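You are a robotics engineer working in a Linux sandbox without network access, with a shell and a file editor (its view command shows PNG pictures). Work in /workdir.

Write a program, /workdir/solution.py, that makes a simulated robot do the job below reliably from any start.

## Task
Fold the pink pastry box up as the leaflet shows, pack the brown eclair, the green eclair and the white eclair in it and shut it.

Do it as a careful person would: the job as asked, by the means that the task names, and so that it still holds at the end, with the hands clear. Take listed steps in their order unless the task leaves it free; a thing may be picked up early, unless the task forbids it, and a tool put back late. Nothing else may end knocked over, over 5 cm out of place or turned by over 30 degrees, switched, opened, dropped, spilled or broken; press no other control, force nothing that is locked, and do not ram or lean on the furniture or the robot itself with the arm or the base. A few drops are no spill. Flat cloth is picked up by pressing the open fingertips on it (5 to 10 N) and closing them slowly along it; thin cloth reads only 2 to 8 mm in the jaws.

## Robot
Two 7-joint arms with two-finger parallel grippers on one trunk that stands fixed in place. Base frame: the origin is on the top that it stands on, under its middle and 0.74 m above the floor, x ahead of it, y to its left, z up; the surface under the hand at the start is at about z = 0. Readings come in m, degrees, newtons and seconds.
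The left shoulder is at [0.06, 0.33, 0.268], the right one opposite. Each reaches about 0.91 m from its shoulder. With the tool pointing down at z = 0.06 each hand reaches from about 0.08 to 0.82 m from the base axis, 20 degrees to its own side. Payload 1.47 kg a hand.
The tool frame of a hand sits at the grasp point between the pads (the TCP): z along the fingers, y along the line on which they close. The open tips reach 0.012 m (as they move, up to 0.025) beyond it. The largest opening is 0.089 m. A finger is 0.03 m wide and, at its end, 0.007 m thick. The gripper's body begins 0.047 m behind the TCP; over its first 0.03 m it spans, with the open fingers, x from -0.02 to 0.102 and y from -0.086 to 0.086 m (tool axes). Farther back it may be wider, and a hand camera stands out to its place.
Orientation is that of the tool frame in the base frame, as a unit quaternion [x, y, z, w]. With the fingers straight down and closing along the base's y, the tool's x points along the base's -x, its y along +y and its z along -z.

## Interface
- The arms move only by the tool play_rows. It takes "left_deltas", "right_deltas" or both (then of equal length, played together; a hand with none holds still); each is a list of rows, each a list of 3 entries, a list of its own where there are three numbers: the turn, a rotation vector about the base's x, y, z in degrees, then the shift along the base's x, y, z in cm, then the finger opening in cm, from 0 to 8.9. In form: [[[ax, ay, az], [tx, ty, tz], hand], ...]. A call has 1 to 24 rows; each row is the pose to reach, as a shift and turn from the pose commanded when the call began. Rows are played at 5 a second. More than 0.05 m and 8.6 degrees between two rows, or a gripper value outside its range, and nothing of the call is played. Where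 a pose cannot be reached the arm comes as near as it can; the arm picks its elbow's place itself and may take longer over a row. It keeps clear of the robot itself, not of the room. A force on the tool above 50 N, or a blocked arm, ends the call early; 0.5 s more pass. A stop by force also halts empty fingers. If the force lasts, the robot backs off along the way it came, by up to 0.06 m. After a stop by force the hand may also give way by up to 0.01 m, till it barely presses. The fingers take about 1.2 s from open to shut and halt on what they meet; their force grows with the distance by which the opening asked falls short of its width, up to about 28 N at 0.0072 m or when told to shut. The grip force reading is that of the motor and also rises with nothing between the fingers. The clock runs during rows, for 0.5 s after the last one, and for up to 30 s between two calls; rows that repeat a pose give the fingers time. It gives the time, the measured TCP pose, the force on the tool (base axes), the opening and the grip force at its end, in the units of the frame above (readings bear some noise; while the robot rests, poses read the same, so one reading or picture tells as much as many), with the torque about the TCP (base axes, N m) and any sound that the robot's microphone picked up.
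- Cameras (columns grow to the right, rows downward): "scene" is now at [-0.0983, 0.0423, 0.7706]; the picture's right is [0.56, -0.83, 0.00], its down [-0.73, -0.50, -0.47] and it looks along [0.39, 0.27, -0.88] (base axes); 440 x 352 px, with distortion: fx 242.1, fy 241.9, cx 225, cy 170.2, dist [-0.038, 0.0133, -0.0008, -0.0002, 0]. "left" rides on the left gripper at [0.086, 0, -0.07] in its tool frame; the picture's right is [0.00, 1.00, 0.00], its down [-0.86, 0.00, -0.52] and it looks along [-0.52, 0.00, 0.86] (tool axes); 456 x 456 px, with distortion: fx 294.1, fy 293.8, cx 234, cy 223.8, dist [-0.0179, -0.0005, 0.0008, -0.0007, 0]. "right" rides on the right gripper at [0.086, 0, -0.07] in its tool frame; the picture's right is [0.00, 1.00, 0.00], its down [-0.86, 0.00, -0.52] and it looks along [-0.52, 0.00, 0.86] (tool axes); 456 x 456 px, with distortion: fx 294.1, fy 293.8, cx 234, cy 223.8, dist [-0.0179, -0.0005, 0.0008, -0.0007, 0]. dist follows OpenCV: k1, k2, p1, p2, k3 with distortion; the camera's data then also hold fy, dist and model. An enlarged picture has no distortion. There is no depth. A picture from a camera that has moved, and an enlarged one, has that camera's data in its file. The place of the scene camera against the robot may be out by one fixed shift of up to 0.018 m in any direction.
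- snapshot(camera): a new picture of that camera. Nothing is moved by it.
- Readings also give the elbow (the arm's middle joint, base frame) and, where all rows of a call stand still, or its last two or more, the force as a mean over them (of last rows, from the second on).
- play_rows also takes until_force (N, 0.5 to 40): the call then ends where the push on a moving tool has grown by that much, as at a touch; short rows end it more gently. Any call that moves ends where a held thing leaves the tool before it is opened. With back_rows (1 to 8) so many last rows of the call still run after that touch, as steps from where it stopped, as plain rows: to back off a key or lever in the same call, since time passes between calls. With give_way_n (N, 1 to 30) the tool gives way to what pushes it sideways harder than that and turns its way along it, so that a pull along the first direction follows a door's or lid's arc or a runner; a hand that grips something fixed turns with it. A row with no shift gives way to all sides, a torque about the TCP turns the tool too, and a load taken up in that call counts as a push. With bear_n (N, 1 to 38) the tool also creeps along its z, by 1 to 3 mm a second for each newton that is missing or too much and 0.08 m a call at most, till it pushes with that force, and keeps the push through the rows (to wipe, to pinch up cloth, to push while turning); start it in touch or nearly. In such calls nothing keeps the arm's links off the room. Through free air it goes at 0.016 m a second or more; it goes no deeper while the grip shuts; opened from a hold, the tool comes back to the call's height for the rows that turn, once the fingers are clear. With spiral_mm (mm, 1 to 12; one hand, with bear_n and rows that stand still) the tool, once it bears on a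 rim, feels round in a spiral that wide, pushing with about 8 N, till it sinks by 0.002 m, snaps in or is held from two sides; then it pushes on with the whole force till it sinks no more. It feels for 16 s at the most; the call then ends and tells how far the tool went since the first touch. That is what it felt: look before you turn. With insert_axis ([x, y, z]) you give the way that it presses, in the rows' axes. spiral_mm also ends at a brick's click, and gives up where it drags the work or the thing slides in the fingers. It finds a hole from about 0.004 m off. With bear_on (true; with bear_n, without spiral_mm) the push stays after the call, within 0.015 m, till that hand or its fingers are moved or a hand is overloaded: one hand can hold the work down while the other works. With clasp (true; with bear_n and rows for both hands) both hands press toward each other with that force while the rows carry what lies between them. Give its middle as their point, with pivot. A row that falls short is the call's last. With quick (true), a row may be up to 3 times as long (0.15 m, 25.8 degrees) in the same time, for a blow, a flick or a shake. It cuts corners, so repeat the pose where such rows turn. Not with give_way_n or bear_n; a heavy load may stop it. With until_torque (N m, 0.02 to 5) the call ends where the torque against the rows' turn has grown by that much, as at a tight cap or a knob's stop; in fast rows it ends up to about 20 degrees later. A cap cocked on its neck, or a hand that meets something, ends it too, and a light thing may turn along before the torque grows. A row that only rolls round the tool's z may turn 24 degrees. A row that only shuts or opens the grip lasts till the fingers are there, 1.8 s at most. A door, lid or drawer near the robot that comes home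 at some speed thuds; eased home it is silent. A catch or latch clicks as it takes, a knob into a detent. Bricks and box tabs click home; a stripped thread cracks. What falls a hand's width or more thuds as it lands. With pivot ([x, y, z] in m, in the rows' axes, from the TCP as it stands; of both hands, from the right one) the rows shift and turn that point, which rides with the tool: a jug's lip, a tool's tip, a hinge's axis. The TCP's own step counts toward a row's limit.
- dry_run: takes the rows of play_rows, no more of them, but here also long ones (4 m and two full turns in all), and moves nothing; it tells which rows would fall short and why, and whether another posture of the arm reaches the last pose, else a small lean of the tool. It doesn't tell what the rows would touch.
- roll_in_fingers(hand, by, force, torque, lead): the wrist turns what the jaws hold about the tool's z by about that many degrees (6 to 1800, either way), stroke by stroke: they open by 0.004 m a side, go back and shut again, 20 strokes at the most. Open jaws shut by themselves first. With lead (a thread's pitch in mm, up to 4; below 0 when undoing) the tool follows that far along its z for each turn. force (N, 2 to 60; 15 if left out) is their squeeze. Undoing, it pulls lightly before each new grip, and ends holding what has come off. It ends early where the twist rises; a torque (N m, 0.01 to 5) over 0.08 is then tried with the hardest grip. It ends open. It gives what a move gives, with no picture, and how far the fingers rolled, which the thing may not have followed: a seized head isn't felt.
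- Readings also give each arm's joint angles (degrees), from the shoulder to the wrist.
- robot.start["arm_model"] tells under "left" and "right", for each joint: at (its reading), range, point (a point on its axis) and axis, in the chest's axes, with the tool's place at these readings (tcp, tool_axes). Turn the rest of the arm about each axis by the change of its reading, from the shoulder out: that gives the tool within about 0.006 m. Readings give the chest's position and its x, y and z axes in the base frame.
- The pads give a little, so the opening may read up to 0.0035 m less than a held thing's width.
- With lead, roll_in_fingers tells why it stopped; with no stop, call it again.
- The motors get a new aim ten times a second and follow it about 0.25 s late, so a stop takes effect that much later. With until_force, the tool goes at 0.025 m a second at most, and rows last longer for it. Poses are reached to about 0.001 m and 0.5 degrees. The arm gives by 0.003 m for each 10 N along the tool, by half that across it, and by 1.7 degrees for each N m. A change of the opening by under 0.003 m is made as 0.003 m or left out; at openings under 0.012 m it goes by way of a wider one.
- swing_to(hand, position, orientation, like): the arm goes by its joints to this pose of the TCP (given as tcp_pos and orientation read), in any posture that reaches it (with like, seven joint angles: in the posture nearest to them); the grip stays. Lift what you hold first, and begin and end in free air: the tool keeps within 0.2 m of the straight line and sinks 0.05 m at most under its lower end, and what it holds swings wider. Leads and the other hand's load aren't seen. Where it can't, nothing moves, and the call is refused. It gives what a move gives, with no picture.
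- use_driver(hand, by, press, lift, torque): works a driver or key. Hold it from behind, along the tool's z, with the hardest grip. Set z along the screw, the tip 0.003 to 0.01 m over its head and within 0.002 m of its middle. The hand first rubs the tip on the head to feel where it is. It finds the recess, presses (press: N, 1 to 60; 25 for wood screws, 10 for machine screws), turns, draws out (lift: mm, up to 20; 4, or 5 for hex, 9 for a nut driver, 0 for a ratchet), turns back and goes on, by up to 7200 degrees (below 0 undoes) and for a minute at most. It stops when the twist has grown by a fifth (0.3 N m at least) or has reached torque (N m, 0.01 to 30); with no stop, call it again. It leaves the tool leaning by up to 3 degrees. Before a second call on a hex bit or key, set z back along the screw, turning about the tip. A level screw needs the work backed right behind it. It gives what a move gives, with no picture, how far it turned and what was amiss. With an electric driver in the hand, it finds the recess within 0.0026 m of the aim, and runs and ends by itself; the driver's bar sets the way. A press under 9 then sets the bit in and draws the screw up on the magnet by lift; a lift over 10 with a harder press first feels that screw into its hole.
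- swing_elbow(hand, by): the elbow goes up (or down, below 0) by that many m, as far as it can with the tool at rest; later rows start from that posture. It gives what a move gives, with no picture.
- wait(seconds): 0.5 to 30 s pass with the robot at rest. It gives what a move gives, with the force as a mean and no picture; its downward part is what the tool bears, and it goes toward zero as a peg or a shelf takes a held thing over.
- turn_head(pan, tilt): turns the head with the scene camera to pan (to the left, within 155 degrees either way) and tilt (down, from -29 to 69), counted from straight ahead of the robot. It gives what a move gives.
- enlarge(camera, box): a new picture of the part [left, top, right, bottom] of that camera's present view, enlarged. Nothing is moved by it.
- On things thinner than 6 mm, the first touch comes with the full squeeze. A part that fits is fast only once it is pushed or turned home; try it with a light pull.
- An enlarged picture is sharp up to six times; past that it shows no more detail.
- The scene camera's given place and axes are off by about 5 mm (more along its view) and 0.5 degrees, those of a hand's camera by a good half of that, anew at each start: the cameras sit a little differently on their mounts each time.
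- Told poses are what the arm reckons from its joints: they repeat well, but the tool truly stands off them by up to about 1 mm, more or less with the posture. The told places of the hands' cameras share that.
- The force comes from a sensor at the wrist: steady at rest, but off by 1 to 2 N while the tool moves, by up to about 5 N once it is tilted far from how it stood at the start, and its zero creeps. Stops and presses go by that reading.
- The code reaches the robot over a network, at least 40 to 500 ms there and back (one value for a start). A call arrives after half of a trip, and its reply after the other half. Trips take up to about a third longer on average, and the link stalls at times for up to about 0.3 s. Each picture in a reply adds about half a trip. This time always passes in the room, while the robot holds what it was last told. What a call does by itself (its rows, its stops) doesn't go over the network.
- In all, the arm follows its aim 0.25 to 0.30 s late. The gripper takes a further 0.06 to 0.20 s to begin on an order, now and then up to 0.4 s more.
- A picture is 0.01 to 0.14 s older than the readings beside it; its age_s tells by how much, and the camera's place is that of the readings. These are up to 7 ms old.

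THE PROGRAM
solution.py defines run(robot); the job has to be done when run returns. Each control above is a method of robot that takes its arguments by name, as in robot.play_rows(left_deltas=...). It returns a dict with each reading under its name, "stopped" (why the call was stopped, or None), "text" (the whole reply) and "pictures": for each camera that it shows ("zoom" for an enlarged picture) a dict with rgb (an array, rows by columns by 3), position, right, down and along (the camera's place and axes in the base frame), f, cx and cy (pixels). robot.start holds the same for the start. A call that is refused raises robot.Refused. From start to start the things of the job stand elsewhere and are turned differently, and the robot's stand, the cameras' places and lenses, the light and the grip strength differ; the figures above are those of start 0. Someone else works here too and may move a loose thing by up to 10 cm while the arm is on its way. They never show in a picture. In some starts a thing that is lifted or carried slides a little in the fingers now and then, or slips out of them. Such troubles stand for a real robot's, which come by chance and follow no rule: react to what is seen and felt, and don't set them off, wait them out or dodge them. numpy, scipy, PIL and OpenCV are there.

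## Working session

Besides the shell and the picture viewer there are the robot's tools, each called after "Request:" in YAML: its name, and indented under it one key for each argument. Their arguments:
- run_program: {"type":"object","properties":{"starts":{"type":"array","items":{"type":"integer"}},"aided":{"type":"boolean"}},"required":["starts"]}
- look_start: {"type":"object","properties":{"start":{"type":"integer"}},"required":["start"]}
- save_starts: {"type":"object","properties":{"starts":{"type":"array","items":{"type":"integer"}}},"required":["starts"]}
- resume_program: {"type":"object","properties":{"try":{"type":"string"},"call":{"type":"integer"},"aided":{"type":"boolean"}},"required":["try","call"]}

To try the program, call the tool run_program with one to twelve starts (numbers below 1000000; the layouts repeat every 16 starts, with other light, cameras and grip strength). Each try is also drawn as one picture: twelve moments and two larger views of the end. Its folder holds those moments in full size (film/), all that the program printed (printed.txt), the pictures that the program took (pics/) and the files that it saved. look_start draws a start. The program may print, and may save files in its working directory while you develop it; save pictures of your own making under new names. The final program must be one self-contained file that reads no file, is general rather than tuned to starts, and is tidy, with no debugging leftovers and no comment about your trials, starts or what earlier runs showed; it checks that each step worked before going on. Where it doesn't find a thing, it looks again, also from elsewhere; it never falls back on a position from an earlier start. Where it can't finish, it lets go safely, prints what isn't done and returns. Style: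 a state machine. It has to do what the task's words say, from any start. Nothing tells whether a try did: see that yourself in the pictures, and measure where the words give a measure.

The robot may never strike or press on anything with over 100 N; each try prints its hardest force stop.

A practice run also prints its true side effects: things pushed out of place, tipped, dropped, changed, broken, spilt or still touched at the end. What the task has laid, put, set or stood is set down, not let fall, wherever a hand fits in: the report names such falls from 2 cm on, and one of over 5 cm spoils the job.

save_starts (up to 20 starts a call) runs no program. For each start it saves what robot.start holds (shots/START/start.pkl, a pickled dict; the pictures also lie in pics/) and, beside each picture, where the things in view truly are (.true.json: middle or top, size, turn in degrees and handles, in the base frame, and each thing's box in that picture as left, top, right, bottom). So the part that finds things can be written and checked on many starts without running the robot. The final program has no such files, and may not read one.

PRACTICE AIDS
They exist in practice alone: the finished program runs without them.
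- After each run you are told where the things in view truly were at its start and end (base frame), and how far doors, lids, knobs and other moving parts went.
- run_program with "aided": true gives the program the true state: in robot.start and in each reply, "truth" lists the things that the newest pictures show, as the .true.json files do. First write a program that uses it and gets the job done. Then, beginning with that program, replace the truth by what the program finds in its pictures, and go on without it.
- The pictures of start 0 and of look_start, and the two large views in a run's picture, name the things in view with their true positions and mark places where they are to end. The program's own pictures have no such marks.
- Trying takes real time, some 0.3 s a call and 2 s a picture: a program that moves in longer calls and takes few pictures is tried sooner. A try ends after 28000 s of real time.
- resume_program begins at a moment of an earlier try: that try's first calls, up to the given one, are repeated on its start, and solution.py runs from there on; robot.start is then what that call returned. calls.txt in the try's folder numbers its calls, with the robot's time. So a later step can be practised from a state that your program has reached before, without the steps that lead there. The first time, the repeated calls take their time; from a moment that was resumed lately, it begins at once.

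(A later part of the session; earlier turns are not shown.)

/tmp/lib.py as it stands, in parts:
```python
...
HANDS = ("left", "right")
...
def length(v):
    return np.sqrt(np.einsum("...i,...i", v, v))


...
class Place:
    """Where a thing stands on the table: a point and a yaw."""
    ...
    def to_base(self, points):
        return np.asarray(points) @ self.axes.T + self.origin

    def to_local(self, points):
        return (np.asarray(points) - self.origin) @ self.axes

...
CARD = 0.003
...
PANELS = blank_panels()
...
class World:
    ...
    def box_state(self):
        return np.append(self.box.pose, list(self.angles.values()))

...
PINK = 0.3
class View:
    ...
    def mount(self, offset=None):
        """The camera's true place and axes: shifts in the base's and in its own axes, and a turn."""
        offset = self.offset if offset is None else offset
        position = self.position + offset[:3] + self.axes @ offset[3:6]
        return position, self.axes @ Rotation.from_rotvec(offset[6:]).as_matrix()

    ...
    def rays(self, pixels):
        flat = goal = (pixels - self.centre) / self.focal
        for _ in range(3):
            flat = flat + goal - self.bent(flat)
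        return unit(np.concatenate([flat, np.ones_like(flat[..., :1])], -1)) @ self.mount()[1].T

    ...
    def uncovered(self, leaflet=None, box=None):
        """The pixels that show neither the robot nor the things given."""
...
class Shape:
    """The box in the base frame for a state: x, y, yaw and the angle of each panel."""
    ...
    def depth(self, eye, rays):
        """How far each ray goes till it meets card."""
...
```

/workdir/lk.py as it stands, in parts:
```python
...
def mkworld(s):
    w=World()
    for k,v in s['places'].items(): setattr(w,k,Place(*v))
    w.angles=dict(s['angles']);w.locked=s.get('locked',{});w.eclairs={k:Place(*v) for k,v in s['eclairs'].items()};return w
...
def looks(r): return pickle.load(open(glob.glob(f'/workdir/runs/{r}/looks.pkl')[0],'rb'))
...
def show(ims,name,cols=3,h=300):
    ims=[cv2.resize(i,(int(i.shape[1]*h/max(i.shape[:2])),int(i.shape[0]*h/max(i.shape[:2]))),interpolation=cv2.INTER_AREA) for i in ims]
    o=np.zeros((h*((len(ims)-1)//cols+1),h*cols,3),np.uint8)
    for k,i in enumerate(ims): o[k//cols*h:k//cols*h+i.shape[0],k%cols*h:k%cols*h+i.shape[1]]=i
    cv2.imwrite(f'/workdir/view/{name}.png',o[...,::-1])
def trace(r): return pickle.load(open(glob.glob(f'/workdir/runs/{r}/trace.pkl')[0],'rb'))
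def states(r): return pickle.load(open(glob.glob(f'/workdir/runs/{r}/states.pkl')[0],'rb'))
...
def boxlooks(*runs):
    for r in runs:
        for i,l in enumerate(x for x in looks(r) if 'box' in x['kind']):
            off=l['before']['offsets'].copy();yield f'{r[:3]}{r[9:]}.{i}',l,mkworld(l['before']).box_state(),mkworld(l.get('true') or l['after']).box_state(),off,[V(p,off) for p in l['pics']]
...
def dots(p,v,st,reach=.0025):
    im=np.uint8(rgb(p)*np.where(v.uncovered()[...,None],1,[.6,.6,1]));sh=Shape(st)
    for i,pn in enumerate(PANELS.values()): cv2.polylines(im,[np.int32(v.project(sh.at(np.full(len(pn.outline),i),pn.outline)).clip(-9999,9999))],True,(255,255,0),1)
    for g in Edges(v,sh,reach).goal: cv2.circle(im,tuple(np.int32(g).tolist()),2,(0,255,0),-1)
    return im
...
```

```bash
cd /workdir && sed -n '/FOLD #153/,$p' runs/072_start51/log.txt | cut -c1-150; ./py <<'E'
ang('072_start51',150,999,'ls rs lbe rbe fw bw l')
print()
tr('072_start57',699,748)
ang('072_start57',690,999,'bw l lf llw rlw lbe rbe')
L_=[l for l in looks('072_start57') if l['kind']=='box'][-1]
st=mkworld(L_['after']).box_state()
show([dots(p,V(p,L_['before']['offsets']),st) for p in L_['pics']],'a',3,400)
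E
```

```text
FOLD #153 t357 rbe 2
  astray
  box  rs=63 rbe=89 
FOLD #181 t410 lbe 2
  box  lbe=89 
FOLD #201 t446 rfe 1
  box  rfe=68 
SHIFT #218 t475 
  box  rs=71 
FOLD #240 t537 lfe 2
  box  lfe=69 
FOLD #269 t594 fw 3
  box  iw=18 ERRrbe+19
TROUBLE folding the front wall has not worked fold:2391
RECOVER #312 t685 
  box  ERRrbe+19
FOLD #315 t685 fw 2
  box  ERRrbe+19
  box  fw=51 iw=27 ERRrbe+19
SHIFT #343 t750 
  box  ERRrbe+19
  box  ERRrbe+19
FOLD #366 t812 iw 3
  box  ERRrbe+19
  heard click, click
  box  fw=89 wt=18 iw=108 ls=89 lfe=90 rs=90 rfe=90 ERRwt-69 rbe+19
FOLD #405 t887 llw 2
  box  wt=81 iw=99 ERRrbe+19
  box  llw=85 ERRrbe+19
FOLD #433 t951 lf 3
  box  ERRrbe+19
  box  lf=48 ERRrbe+19
FOLD #461 t1007 rlw 2
  box  ERRrbe+19
  box  rlw=85 ERRrbe+19
SHIFT #488 t1073 
  box  ERRrbe+19
  box  ERRrbe+19
FOLD #510 t1136 bw 2
  box  ERRrbe+19
  box  bw=10 ERRbw+10 l-14 rbe+17
TROUBLE folding the back wall has not worked fold:2391
RECOVER #536 t1184 
  box  ERRbw+9 l-13 rbe+17
FOLD #539 t1184 bw 2
  box  ERRbw+9 l-13 rbe+17
TROUBLE stopped in row 1 (left hand): the force on the tool passed its limit at 50 N (the readings are from after the  fold:2389 do:1352 grip:443 shif
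RECOVER #557 t1223 
  box  ERRbw+10 l-14 rbe+15
FOLD #562 t1228 bw 3
TROUBLE the box is not where it was fold:2387 confirm_box:1878
RECOVER #579 t1256 
  box  ERRbw+8 l-15 lf+8 rbe+15
FOLD #582 t1256 bw 3
  box  ERRbw+8 l-15 lf+8 rbe+15
  box  ERRbw+8 l-13 lf+8 rbe+13
TROUBLE folding the back wall has not worked fold:2391
END t1299 real 1907 left 7
150 box [-0.1 -1.2 -0.1] [175.4 -20.  344.3] fw0 bw-0 l-0 ls70 lbe-1 rs70 rbe-1
168 conf [ 0.  -0.9 -0.1] [175.4 -20.  344.3] fw0 bw-0 l-0 ls70 lbe-1 rs70 rbe-1
178 box [ 0.4 -0.8 -0.1] [175.5 -20.1 344.4] fw-0 bw-0 l0 ls70 lbe-1 rs61 rbe86
188 conf [-0.2 -0.6  0. ] [175.5 -20.1 344.4] fw-0 bw-0 l0 ls70 lbe-1 rs61 rbe86
198 box [-0.1 -0.7  0. ] [175.8 -19.9 344.4] fw0 bw-0 l0 ls66 lbe86 rs61 rbe86
206 conf [-0.1 -0.6 -0.1] [175.8 -19.9 344.4] fw0 bw-0 l0 ls66 lbe86 rs61 rbe86
215 box [ 0.1 -0.5 -0.1] [175.6 -20.1 344.4] fw0 bw-0 l0 ls66 lbe86 rs63 rbe86
228 conf [-0.7 -0.6  0. ] [175.6 -20.1 344.4] fw0 bw-0 l0 ls66 lbe86 rs63 rbe86
237 box [-0.9 -0.5  0.1] [172.6 -61.8 362.2] fw0 bw-0 l-0 ls66 lbe86 rs70 rbe86
257 conf [-0.1 -0.1  0.1] [172.6 -61.8 362.2] fw0 bw-0 l-0 ls66 lbe86 rs70 rbe86
266 box [-0.3 -0.4 -0. ] [173.2 -62.7 362.3] fw0 bw-0 l0 ls66 lbe86 rs71 rbe86
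293 conf [-1.  -0.5  0.2] [173.2 -62.8 362.3] fw0 bw-0 l0 ls66 lbe86 rs70 rbe86
309 box [-1.1 -0.4  0.2] [177.5 -63.1 362. ] fw4 bw0 l-0 ls66 lbe86 rs70 rbe68
312 box [-1.  -0.5  0.2] [177.5 -63.1 362. ] fw4 bw0 l-0 ls66 lbe86 rs70 rbe68
324 conf [-1.1 -1.1  0.1] [177.4 -63.1 362. ] fw4 bw0 l-0 ls66 lbe86 rs70 rbe68
340 box [-1.1 -0.8  0.2] [177.3 -62.7 362. ] fw50 bw-0 l0 ls67 lbe86 rs67 rbe68
354 conf [-1.2 -1.2 -0.1] [177.3 -62.7 362.1] fw50 bw-0 l0 ls67 lbe86 rs67 rbe68
363 box [-0.8 -1.4  0. ] [178.5 -61.8 363.1] fw45 bw-0 l0 ls67 lbe86 rs70 rbe68
378 conf [ 0.  -1.3 -0. ] [178.5 -61.8 363.1] fw45 bw-0 l0 ls67 lbe86 rs70 rbe68
402 box [ 0.6 -1.1  0.3] [179.2 -62.2 363.2] fw89 bw0 l0 ls89 lbe85 rs89 rbe67
415 conf [-1.1  1.   0.1] [179.2 -62.2 363.3] fw89 bw0 l0 ls89 lbe85 rs89 rbe67
430 box [-0.9  0.9  0.2] [178.4 -61.8 363.1] fw89 bw-0 l0 ls89 lbe85 rs89 rbe67
443 conf [-1.5  0.  -0.2] [178.4 -61.8 363.1] fw89 bw-0 l0 ls89 lbe85 rs89 rbe67
458 box [-1.7 -0.  -0.2] [178.5 -62.  363.2] fw89 bw-0 l0 ls89 lbe85 rs89 rbe67
470 conf [-0.2  1.4 -0.1] [178.5 -62.  363.2] fw89 bw-0 l0 ls89 lbe85 rs89 rbe67
485 box [-0.4  0.9 -0.1] [178.8 -61.7 363.4] fw89 bw-0 l0 ls89 lbe85 rs89 rbe67
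498 conf [-1.1 -0.7  0.2] [178.8 -61.7 363.4] fw89 bw-0 l0 ls89 lbe85 rs89 rbe67
507 box [ 0.1 -1.  -0.4] [ 151.1 -139.9  299.2] fw89 bw-0 l0 ls89 lbe85 rs89 rbe67
520 conf [ 0.2 -1.6  0.4] [ 151.2 -139.8  299.2] fw89 bw-0 l0 ls89 lbe85 rs89 rbe67
533 box [-0.4 -1.8  0.3] [ 151.3 -139.   298.5] fw89 bw-0 l15 ls89 lbe84 rs89 rbe69
536 box [-0.6 -1.9  0.3] [ 151.3 -139.   298.5] fw89 bw-0 l15 ls89 lbe84 rs89 rbe69
547 conf [1.5 0.4 0.2] [ 151.3 -139.   298.5] fw89 bw-0 l15 ls89 lbe84 rs89 rbe69
559 box [1.4 0.2 0.2] [ 150.4 -135.2  298.2] fw89 bw-0 l18 ls89 lbe84 rs89 rbe70
579 box [ 1.8  0.6 -0.2] [ 155.9 -129.5  305.9] fw89 bw-0 l18 ls89 lbe84 rs89 rbe70
589 conf [0.8 0.1 0.1] [ 155.9 -129.5  305.9] fw89 bw-0 l18 ls89 lbe84 rs89 rbe70
602 box [ 0.6 -0.3  0. ] [ 155.5 -129.   306.3] fw89 bw-0 l18 ls89 lbe84 rs89 rbe72

700 l 1 [-75.3  13.8 114.6] F [ 0.  0. -0.] 17 
717 l 4 [ -0.7 -84.7  66.9] F [ 3. -0.  0.] 17 
718 l 8 [ -0.3 -84.7  60.2] F [ 2. -0.  1.] 18 stopped in row 7 (
719 l 4 [ -2.4 -84.   58.9] F [2. 0. 2.] 19 stopped in row 3 (
720 l 3 [ -1.8 -84.5  58.6] F [-3.  1. 13.] 19 
721 r 24 [ -0.8  99.6 179.6] F [0. 0. 0.] 0 
722 r 11 [ -3.1  28.  135.8] F [ 6. 17. 41.] 0 
723 r 9 [-1.3 47.7 89.7] F [1. 4. 9.] 86 
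724 l 7 [  -1.9 -115.5   75.9] F [ 3. -1.  0.] 16 stopped in row 7 (
725 l 2 [   0.1 -123.8   88.1] F [ 3. -0.  0.] 16 
726 l 3 [  -0.2 -124.   136.4] F [ 2. -1. -0.] 0 
727 r 4 [-1.7 49.2 80.8] F [-1.  5. 16.] 85 
728 l 18 [ -0.  -68.1  92.4] F [ 2. -0.  0.] 0 
729 l 6 [ -0.5 -72.2  76.9] F [ 2. -0.  0.] 0 
729 r 6 [-1.8 50.6 67.1] F [ 0.  7. 21.] 82 
730 l 4 [  -0.1 -140.3  102.4] F [ 3. -0.  0.] 0 
731 r 8 [-4.2 58.2 64.1] F [-1.  6.  7.] 84 stopped in row 6 (
732 r 15 [ 1.  44.7 87.8] F [0. 2. 2.] 86 
736 l 1 [  -0.2 -140.5  102.2] F [ 3. -1.  0.] 89 
696 box [-0.4  0.2 -0.1] [  99.6 -173.4  285.4] bw34 l1 lf46 lbe88 llw83 rbe87 rlw86
713 conf [2.  1.3 0.1] [  98.8 -173.5  285.4] bw31 l1 lf47 lbe88 llw83 rbe88 rlw84
732 box [ 1.2 -0.4 -0.5] [  64.5 -162.3  306.8] bw39 l18 lf48 lbe86 llw76 rbe87 rlw77
```

View /workdir/view/a.png

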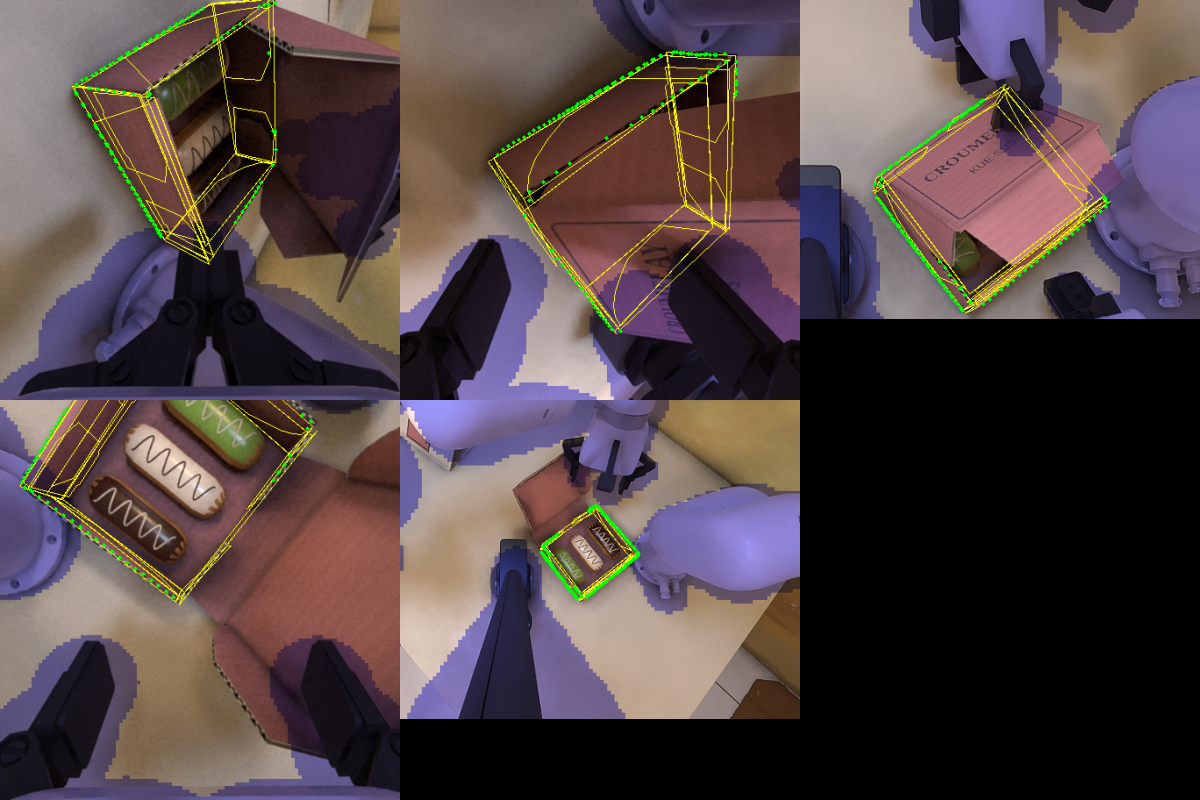

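```bash
cd /workdir && ./py <<'E'
tr('072_start51',293,309)
for r,a,b in(('072_start51',293,296),):
    box=mkworld([s for n,s in states(r) if s['call']<=a][-1]).box
    x=[x for n,_,_,x in trace(r) if n==b][0]
    for h in HANDS: print(h,(box.axes.T@Rotation.from_quat(x[h+'_orientation']).as_matrix()).T.round(2).tolist())
print()
tr('072_start50',270,290)
print()
# wings before closing, force at the end of the push
for f in sorted(glob.glob('runs/0[67]*/states.pkl')):
    r=f.split('/')[1];S=[s for n,s in states(r) if n=='fold' and [g for g in s['groups'] if g][0]==['folding the lid']]
    if not S: continue
    c=S[0]['call'];T=[l for l in looks(r) if l['before']['call']>=c and l['kind']=='confirm_box']
    if not T: continue
    t=T[0];a=(t.get('true') or t['after'])['angles'];c=t['after']['call']
    P=[(n,k,x) for n,nm,k,x in trace(r) if n>c and nm=='play_rows']
    i=[i for i,(n,k,x) in enumerate(P) if 'bear_n' in k]
    if not i: continue
    h='left' if 'right_deltas' in P[i[0]][1] else 'right'
    Q=[x for n,k,x in P if h+'_deltas' in k][:6]
    print(r,'T' if t.get('true') else 'm',*[f"{a[n]:.1f}" for n in('left lid wing','right lid wing','left side','right side')],[round(float(length(np.array(x[h+'_force'])))) for x in Q])
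print(PANELS['left lid wing'].outline[:,:2].round(4).tolist(),PANELS['left side'].outline[:,:2].round(4).tolist(),PANELS['left back ear'].outline[:,:2].round(4).tolist(),PANELS['lid'].pivot,PANELS['back wall'].pivot,CARD)
E
grep -c "front wall has not" runs/06[5-9]*/log.txt runs/072*/log.txt | grep -v ":0"
```

```text
297 l 4 [21.3 49.  36.7] F [-0.  1.  1.] 0 
298 l 10 [21.  48.7 33.3] F [0. 0. 0.] 0 stopped in row 5 (
299 l 13 [18.8 50.2 28.6] F [-1.  4. 34.] 0 
300 r 4 [   2.7 -202.4   30.2] F [-1. -0. -0.] 0 
301 r 10 [   3.1 -202.1   24.4] F [-1. -0.  0.] 0 stopped in row 8 (
302 r 1 [   3.  -202.    24.4] F [-1. -0. -0.] 0 
303 r 17 [   3.2 -192.1   24.3] F [-0. -1. -0.] 0 stopped in row 13 
304 r 17 [   2.1 -202.3   26.8] F [-0. -0. -0.] 0 
305 r 24 [   3.  -109.   113.3] F [-1. -0. -1.] 0 
306 r 13 [  2.2 -39.2  91.4] F [-1. -0. -0.] 0 
307 r 10 [   2.2 -130.1  144.8] F [-1. -0. -1.] 0 
308 l 4 [19.3 50.8 44.3] F [ 0.  0. -1.] 0 
309 l 4 [ 44.5  60.5 105.5] F [ 0.  0. -1.] 0 
runs/067_start7/log.txt:1
runs/072_start50/log.txt:1
runs/072_start51/log.txt:1Traceback (most recent call last):
  File "/tmp/_s.py", line 6, in <module>
    for h in HANDS: print(h,(box.axes.T@Rotation.from_quat(x[h+'_orientation']).as_matrix()).T.round(2).tolist())
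                                                           ~^^^^^^^^^^^^^^^^^^
KeyError: 'left_orientation'
```

```bash
cd /workdir && cat > /tmp/wg.py <<'E'
# wings before closing, force at the end of the push
for f in sorted(glob.glob(f'runs/{sys.argv[1]}*/states.pkl')):
    r=f.split('/')[1];S=[s for n,s in states(r) if n=='fold' and [g for g in s['groups'] if g][0]==['folding the lid']]
    if not S: continue
    c=S[0]['call'];T=[l for l in looks(r) if l['before']['call']>=c and l['kind']=='confirm_box']
    if not T: continue
    t=T[0];a=(t.get('true') or t['after'])['angles'];c=t['after']['call']
    P=[(n,k,x) for n,nm,k,x in trace(r) if n>c and nm=='play_rows']
    i=[i for i,(n,k,x) in enumerate(P) if 'bear_n' in k]
    if not i: continue
    h='left' if 'right_deltas' in P[i[0]][1] else 'right'
    Q=[x for n,k,x in P if h+'_deltas' in k][:6]
    print(r[:3]+'.'+r[9:],'T' if t.get('true') else 'm',*[f"{a[n]:.1f}" for n in('left lid wing','right lid wing')],*[round(float(length(np.array(x[h+'_force'])))) for x in Q[1:]])
E
./py '0[67]' < /tmp/wg.py; ./py <<'E'
for r,a,b in(('072_start51',293,297),('072_start51',293,299),('072_start51',293,307),('072_start51',324,330)):
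    box=mkworld([s for n,s in states(r) if s['call']<=a][-1]).box
    x=[x for n,_,_,x in trace(r) if n==b][0]
    for h in HANDS[:1]: print(h,(box.axes.T@Rotation.from_quat(x[h+'_orientation']).as_matrix()).T.round(2).tolist(),box.to_local(x[h+'_tcp_pos'])*1e3)
tr('072_start50',270,284)
for n in('left lid wing','left side','left back ear','lid'): print(n,(PANELS[n].outline[:,:2]*1e3).round(1).tolist())
print(CARD)
E
```

```text
065.0 T 83.3 84.6 2 1 2 7 3
065.4 T 84.5 85.5 3 3 3 5 5
066.3 T 84.3 84.2 2 2 2 6 4
067.10 T 83.5 84.6 1 1 2 2 5
067.11 T 84.0 86.2 1 2 2 3 2
067.12 T 83.8 84.3 0 2 1 2 4
067.6 T 83.2 84.2 2 3 3 3 7
067.7 T 84.8 84.9 2 1 2 5 4
068.17 T 83.8 83.5 1 0 0 4 2
068.18 T 82.8 83.8 2 1 3 5 4
068.24 T 84.4 84.5 1 1 2 4 4
068.25 T 82.4 82.9 2 1 2 6 2
068.29 T 84.3 84.5 1 1 1 2 3
068.30 T 84.5 85.1 1 2 2 4 5
068.31 T 84.0 83.5 2 1 1 1 6
069.32 m 85.1 83.9 2 2 1
069.36 m 84.4 83.8 2 2 3 4 5
069.38 m 84.5 84.0 35 1 1 1 4
069.39 m 86.2 85.8 2 3 2 5 4
069.43 m 84.2 84.7 1 1 1 5 4
069.53 m 85.0 85.6 2 1 1 5 4
072.48 T 84.4 83.5 2 1 2 4 2
072.50 T 83.6 84.6 2 2 2 6 3
072.54 T 84.2 84.1 2 2 2 8 4
072.57 T 82.9 84.5 44 10 17 22 10
072.58 T 83.9 83.5 2 1 2 6 4
072.60 T 83.5 83.0 1 1 2 3 3
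072.69 T 84.7 83.4 1 1 1 5 4
left [[0.93, -0.28, -0.24], [-0.22, -0.95, 0.24], [-0.3, -0.17, -0.94]] [21.269 49.006 36.7  ]
left [[0.93, -0.27, -0.22], [-0.22, -0.94, 0.25], [-0.28, -0.19, -0.94]] [18.815 50.205 28.6  ]
left [[0.93, -0.28, -0.23], [-0.22, -0.94, 0.26], [-0.28, -0.19, -0.94]] [19.023 50.397 28.5  ]
left [[1.0, -0.0, -0.0], [0.0, -0.81, 0.59], [-0.0, -0.59, -0.81]] [-0.735 53.534 23.5  ]
271 r 4 [-0.4 49.1 32.6] F [ 1. -1.  0.] 0 
272 r 11 [ 0.3 48.3 27.6] F [ 1. -0.  1.] 0 stopped in row 9 (
273 r 13 [ 0.3 49.  25.8] F [-0. -0. 32.] 0 
274 l 4 [  -2.9 -201.8   30.2] F [ 0.  0. -0.] 0 
275 l 10 [  -3.3 -201.8   24.3] F [0. 0. 0.] 0 stopped in row 8 (
276 l 1 [  -3.3 -201.7   24.3] F [0. 0. 0.] 0 
277 l 17 [  -3.6 -191.    24.7] F [ 0. -0. -0.] 0 stopped in row 14 
278 l 17 [  -2.6 -200.4   26.1] F [ 0.  0. -0.] 0 
279 l 24 [  -2.9 -107.4  112.7] F [ 0.  0. -0.] 0 
280 l 13 [ -2.3 -37.9  90.7] F [0. 0. 0.] 0 
281 l 10 [  -2.6 -129.1  143.4] F [ 0.  0. -0.] 0 
282 r 4 [ 0.5 49.6 40.9] F [ 1. -1.  0.] 0 
283 r 4 [ -0.2  74.7 102.4] F [ 1. -1.  0.] 0 
left lid wing [[-72.0, 241.5], [-114.5, 224.0], [-114.5, 173.0], [-106.5, 156.0], [-98.0, 142.5], [-89.0, 133.0], [-80.5, 127.5], [-72.0, 126.0]]
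left side [[-76.5, 66.0], [-127.5, 66.0], [-127.5, -66.0], [-76.5, -66.0]]
left back ear [[-79.5, 125.0], [-115.5, 125.0], [-125.5, 105.0], [-125.5, 66.0], [-79.5, 66.0]]
lid [[72.0, 120.0], [72.0, 247.5], [-72.0, 247.5], [-72.0, 120.0]]
0.003
```

```bash
cd /workdir && sed -n '1,/^def pastry_places/p' src/e_see.py; ls /tmp/*.py | tr '\n' ' '; nproc
```

```text
# ---------------------------------------------------------------- seeing

ECLAIR = np.array([0.017, 0.048, 0.013])      # half sizes
ICING = grid((-0.004, 0, 0.004), np.linspace(-0.03, 0.03, 60), [0.028]).reshape(3, -1, 3)
PINK = 0.3


class View:
    """A picture, its camera, and how far away the robot's own parts are in it."""

    def __init__(self, camera, picture, hulls, offset):
        self.camera, self.offset = camera, offset
        self.position = np.array(picture["position"])
        self.axes = np.array([picture["right"], picture["down"], picture["along"]]).T
        self.focal = np.array([picture["f"], picture.get("fy", picture["f"])])
        self.centre = np.array([picture["cx"], picture["cy"]])
        self.lens = picture.get("dist", [0] * 5)
        self.light = np.log(cv2.GaussianBlur(np.asarray(picture["rgb"], np.float32), (0, 0), 0.7) + 3)
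        red, green, blue = np.moveaxis(self.light, -1, 0)
        self.pink = np.minimum(red + blue - 2 * green, 1.5 * (red - green))
        self.pixels = np.moveaxis(np.indices(red.shape)[::-1], 0, -1)
        rays = self.rays(self.pixels[1::4, 1::4] + 0.5)
        centres, radius = self.own_parts(hulls)
        centres = centres - self.position
        outside = length(centres) > radius + 0.012
        along = rays @ centres[outside].T
        hit = (along > 0) & (length(centres[outside]) ** 2 - along ** 2 < radius[outside] ** 2)
        self.robot_depth = cv2.resize(np.where(hit, along, 9).min(-1).astype(np.float32), red.shape[::-1],
                                      interpolation=cv2.INTER_NEAREST)

    @staticmethod
    def own_parts(hulls):
        """Spheres round the post, the arms, the fingers' links and the arms' feet."""
        parts = [(POST[:-4], POST_RADIUS[:-4] - 0.004)]
        for hull in hulls:
            parts += [(hull, RADIUS + np.where(LINK < 7, 0.008, 0.005)), ((hull[-6:-4] + hull[-4:-2]) / 2, [0.025] * 2),
                      (hull[0] * [1, 1, 0] - np.outer((0, 0.07), X), [0.07, 0.045])]
        return (np.concatenate(part) for part in zip(*parts))

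    def mount(self, offset=None):
        """The camera's true place and axes: shifts in the base's and in its own axes, and a turn."""
        offset = self.offset if offset is None else offset
        position = self.position + offset[:3] + self.axes @ offset[3:6]
        return position, self.axes @ Rotation.from_rotvec(offset[6:]).as_matrix()

    def bent(self, flat):
        k1, k2, p1, p2, k3 = self.lens
        r2 = np.minimum(length(flat)[..., None] ** 2, 3)
        return flat * (1 + r2 * (k1 + r2 * (k2 + r2 * k3)) + 2 * (flat @ [p2, p1])[..., None]) + r2 * [p2, p1]

    def project(self, points, offset=None):
        position, axes = self.mount(offset)
        seen = (points - position) @ axes
        flat = np.where(seen[..., 2:] > 0.02, seen[..., :2] / np.maximum(seen[..., 2:], 0.02), 9)
        return self.bent(flat) * self.focal + self.centre

    def rays(self, pixels):
        flat = goal = (pixels - self.centre) / self.focal
        for _ in range(3):
            flat = flat + goal - self.bent(flat)
        return unit(np.concatenate([flat, np.ones_like(flat[..., :1])], -1)) @ self.mount()[1].T

    def on_level(self, pixels, height):
        position, rays = self.mount()[0], self.rays(pixels)
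        return position + rays * (height - position[2]) / np.minimum(rays[..., 2:], -1e-3)

    def sees(self, points):
        return sample(self.robot_depth, self.project(points), cv2.INTER_NEAREST) > length(points - self.position)

    def uncovered(self, leaflet=None, box=None):
        """The pixels that show neither the robot nor the things given."""
        mask = self.robot_depth > 8
        if box:
            mask &= ~ndimage.binary_dilation(box.depth(self.mount()[0], self.rays(self.pixels)) < 8, iterations=4)
        if leaflet:
            axes, foot = leaflet.axes @ turn(X, LEAFLET_SLOPE), leaflet.to_base(-LEAFLET * Y)
            eye, rays = (self.mount()[0] - foot) @ axes, self.rays(self.pixels) @ axes
            far = -eye[2] / rays[..., 2]
            x, y, _ = np.moveaxis(eye + rays * far[..., None], -1, 0)
            mask &= ~((far > 0) & (np.abs(x) < LEAFLET[0] + 0.01) & (y > 0) & (y < LEAFLET_FACE + 0.01))
        return mask


def sample(image, pixels, how=cv2.INTER_LINEAR):
    """An image's values at a list or a table of pixels; zero outside it."""
    found = cv2.remap(np.asarray(image, np.float32), np.array(pixels, np.float32, ndmin=3), None, how)
    return found.reshape(pixels.shape[:-1] + image.shape[2:])


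class Template:
    """Points of a thing where a colour should show (positive weight) and where it should not."""

    def __init__(self, inside, outside, strictness=1):
        self.points = np.vstack([inside, outside])
        self.weights = np.concatenate([np.full(len(inside), 1 / len(inside)), np.full(len(outside), -1 / len(outside))])
        self.strictness = strictness

    def scores(self, evidence, poses):
        found = []
        for part in np.array_split(poses, len(poses) // 500 + 1):
            points = placed(self.points, part)
            votes = np.array([sample(image, view.project(points)) for view, image in evidence]) * self.weights
            found.append(np.minimum(votes, votes * self.strictness).sum((0, 2)))
        return np.concatenate(found)

    def find(self, evidence, poses, step):
        """The best place among the poses and between them, and its score."""
        around = grid(*[(-1, 0, 1)] * 3) * step
        for keep in (60, 30, 15, 8, 4):
            around = around / 2
            poses = poses[np.argsort(-self.scores(evidence, poses))[:keep]]
            poses = np.unique((poses[:, None] + around).reshape(-1, 3).round(6), axis=0)
        scores = self.scores(evidence, poses)
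        return Place(*poses[scores.argmax()]), scores.max()


def on_face(spots):
    """Points of the leaflet from their places on its face, in mm from the middle of its foot."""
    return np.array(spots) / 1000 @ turn(X, LEAFLET_SLOPE).T[:2] - LEAFLET * Y


def find_table(views):
    """The rectangle of the table's size that has the clearest edges in the table's plane."""
    cell, size = 0.005, 461
    ticks = (np.arange(size) - size // 2) * cell
    plane = grid(ticks, ticks, [0]).reshape(size, size, 3)
    slope, count = 0, 1e-3
    for view in views:
        known = ndimage.binary_erosion(view.sees(plane), iterations=3)[..., None, None]
        flat = cv2.medianBlur(sample(view.light, view.project(plane)), 5)
        slope, count = slope + np.stack(np.gradient(flat, axis=(0, 1)), -1) * known, count + known
    slope = np.float32(slope / count)
    a, b = (TABLE[:2] / cell).round().astype(int)
    best = (0, None)
    for yaw in np.arange(0, 180, 0.75):
        axes = turn(Z, yaw)
        pixels = (plane @ axes.T)[..., 1::-1] / cell + size // 2
        u, v = (sample(np.tanh(length(slope @ np.float32(axes[:2, i])) / 0.05), pixels) for i in (0, 1))
        ends, sides = ndimage.uniform_filter1d(u - v, 2 * b, 1), ndimage.uniform_filter1d(v - u, 2 * a, 0)
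        score = ends[2 * a:, b:-b] + ends[:-2 * a, b:-b] + sides[a:-a, 2 * b:] + sides[a:-a, :-2 * b]
        if score.max() > best[0]:
            i, j = np.unravel_index(score.argmax(), score.shape)
            best = (score.max(), Place(*(axes @ plane[i + a, j + b])[:2], yaw))
    return best[::-1]


def table_poses(world, spacing, yaws):
    spots = world.table.to_base(grid(*(np.arange(-half, half, spacing) for half in TABLE[:2]), [0]))
    return (spots[:, None] + np.outer(yaws, Z)).reshape(-1, 3)


def find_leaflet(views, poses, box=None):
    """Goes by its ten pink drawings."""
    drawings = np.vstack([grid((-152, -51, 51, 152), (141, 222)), [(-99, 48), (102, 48)]])
    inside = drawings[:, None] + [(0, 0), (-20, -5), (20, 5), (0, 15), (0, -15)]
    square = drawings[-1] + grid((-32, 0, 32), (-29, 0, 29))
    blank = [grid((-200, -102, 0, 102, 200), (110, 182, 260)), grid((-152, -51, 51, 152), (95, 182, 268)),
             grid((-185, -160, -38, 10, 55, 149, 185), (20, 48, 76))]
    evidence = [(view, np.clip(view.pink - np.median(view.pink), 0, 0.35) * view.uncovered(box=box)) for view in views]
    template = Template(on_face(np.vstack([*inside, square])), on_face(np.vstack(blank)))
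    return template.find(evidence, poses, (0.02, 0.02, 8))


def find_box(views, world, poses):
    """Lays the box, folded as it is known to be, over what is pink."""
    frames = panel_frames(world.angles)

    def template(spacing, strictness):
        inside, outside = (np.vstack([(points + d * normals) @ axes.T + shift for name, (axes, shift) in frames.items()
                                      for points, normals in [rim_points(PANELS[name].outline, spacing)]
                                      for d in offsets])
                           for offsets in ((-0.004,), (0.006, 0.018)))
        columns = outside[:, None] * [1, 1, 0] + np.outer(np.arange(0, 0.2, 0.004), Z)
        return Template(inside, outside[card_gap(frames, columns, 0) > 0.003], strictness)

    evidence = [(view, np.clip((view.pink - PINK) * 10, -1, 1) * view.uncovered(world.leaflet)) for view in views]
    poses = poses[np.argsort(-template(0.15, 1).scores(evidence, poses))[:600]]
    return template(0.015, 5).find(evidence, poses, (0.025, 0.025, 8))


def pastry_places(views, world, cell):
/tmp/_s.py /tmp/a.py /tmp/acc.py /tmp/b.py /tmp/cl.py /tmp/ct.py /tmp/ea.py /tmp/f1.py /tmp/f2.py /tmp/f3.py /tmp/lib.py /tmp/lib0.py /tmp/ms.py /tmp/ov.py /tmp/p1.py /tmp/p2.py /tmp/q.py /tmp/q2.py /tmp/r.py /tmp/sc.py /tmp/t.py /tmp/te.py /tmp/te2.py /tmp/te3.py /tmp/te3r.py /tmp/wg.py /tmp/x.py 2
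```

```bash
cd /workdir && cat /tmp/ms.py; cat > /tmp/st.py <<'E'
# stray pink area at the true state vs fitted state
def stray(v,st,w):
    sh=Shape(st);px=v.pixels[2::6,2::6];eye=v.mount()[0];rays=v.rays(px)
    mid=Place(*st[:3]).to_base([0,.08,.04])-eye
    card=sh.depth(eye,rays)<8
    ok=v.uncovered(w.leaflet)[2::6,2::6]&(length(np.cross(rays,mid))<.28)
    pink=(v.pink[2::6,2::6]>PINK)&ok
    a=(6*length(mid)/v.focal[0])**2*1e4
    return (ndimage.binary_erosion(pink&~card)).sum()*a,(ndimage.binary_erosion(~pink&ok&card)).sum()*a,(pink&card).sum()*a
rows=[]
for name,l,b,t,off,vs in boxlooks(*sys.argv[1].split()):
    if not l.get('true') or l['kind']!='box': continue
    w=mkworld(l['after']);s=np.array([stray(v,w.box_state(),w) for v in vs])
    rows.append((name,l['before']['call'],s.sum(0).round(),s[:,0].round()))
a=np.array([r[2] for r in rows]);print(len(a),np.percentile(a,[50,90,97],axis=0))
for r in sorted(rows,key=lambda r:-r[2][0])[:14]: print(*r)
E
time ./py '072_start51 072_start57 072_start48 072_start54 072_start60 068_start30' < /tmp/st.py
```

```text
mode=sys.argv[1];R=np.random.default_rng(0);n=0;T=time.time();prev=None
for name,l,s0,st,off,vs in boxlooks(*sys.argv[2:]):
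    w=mkworld(l['before']);e=Eyes(None,w);e.offsets=off;e.calibration=off.copy();e.known=l['before']['known'];uns=l['args'][0] if l['args'] and len(l['args'][0])<15 else ()
    if mode=='undone':   # the pictures from before the step, the belief from after it
        cur=(vs,st,off);ok=uns and len(uns)<15 and prev
        if ok: vs,st,e.offsets=prev
        prev=cur
        if not ok: continue
    if mode=='moved':
        if uns: continue
        w.box=w.box.moved(*heading(R.uniform(0,360))[:2]*R.uniform(.02,.1),R.uniform(-30,30))
    f=e.measure(vs,uns);d=(f.state-st)*np.r_[1e3,1e3,np.ones(16)];sg=np.sqrt(np.diag(f.errors))[:18]*np.r_[1e3,1e3,np.ones(16)];n+=1
    bad=[f'{k}{v:+.0f}±{s:.1f}' for k,v,s,lim in zip(['x','y','yaw']+NM,d,sg,[2,2,1]+[6]*15) if abs(v)>lim]
    if bad or f.agreement<.65 or (sg[:3]>[1,1,.5]).any(): print(name,round(f.agreement,2),sg[:3].round(1),*bad)
print(mode,n,round((time.time()-T)/n,1))
123 [[   0.      0.    948.  ]
 [   0.      7.2  1544.  ]
 [   0.68   92.02 2066.56]]
07257.52 732 [463. 146. 869.] [102.  33.  13. 193. 122.]
07257.21 335 [  27.   94. 2457.] [10. 17.  0.  0.  0.  0.  0.]
07251.26 402 [  2.   0. 839.] [2. 0. 0.]
07260.31 496 [  2.   0. 670.] [2. 0. 0.]
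07251.1 72 [   0.    0. 1650.] [0. 0. 0.]
07251.3 99 [  0.   0. 395.] [0. 0. 0.]
07251.5 126 [  0.   0. 865.] [0. 0. 0.]
07251.7 150 [   0.    0. 1430.] [0. 0. 0.]
07251.9 178 [   0.    0. 1572.] [0. 0. 0.]
07251.11 198 [   0.    0. 1321.] [0. 0. 0.]
07251.13 215 [   0.    0. 1414.] [0. 0. 0.]
07251.15 237 [   0.    0. 1133.] [0. 0. 0.]
07251.17 266 [   0.    0. 1117.] [0. 0. 0.]
07251.19 309 [   0.    0. 1532.] [0. 0. 0.]
real	0m21.417s
user	0m19.124s
sys	0m2.675s
```

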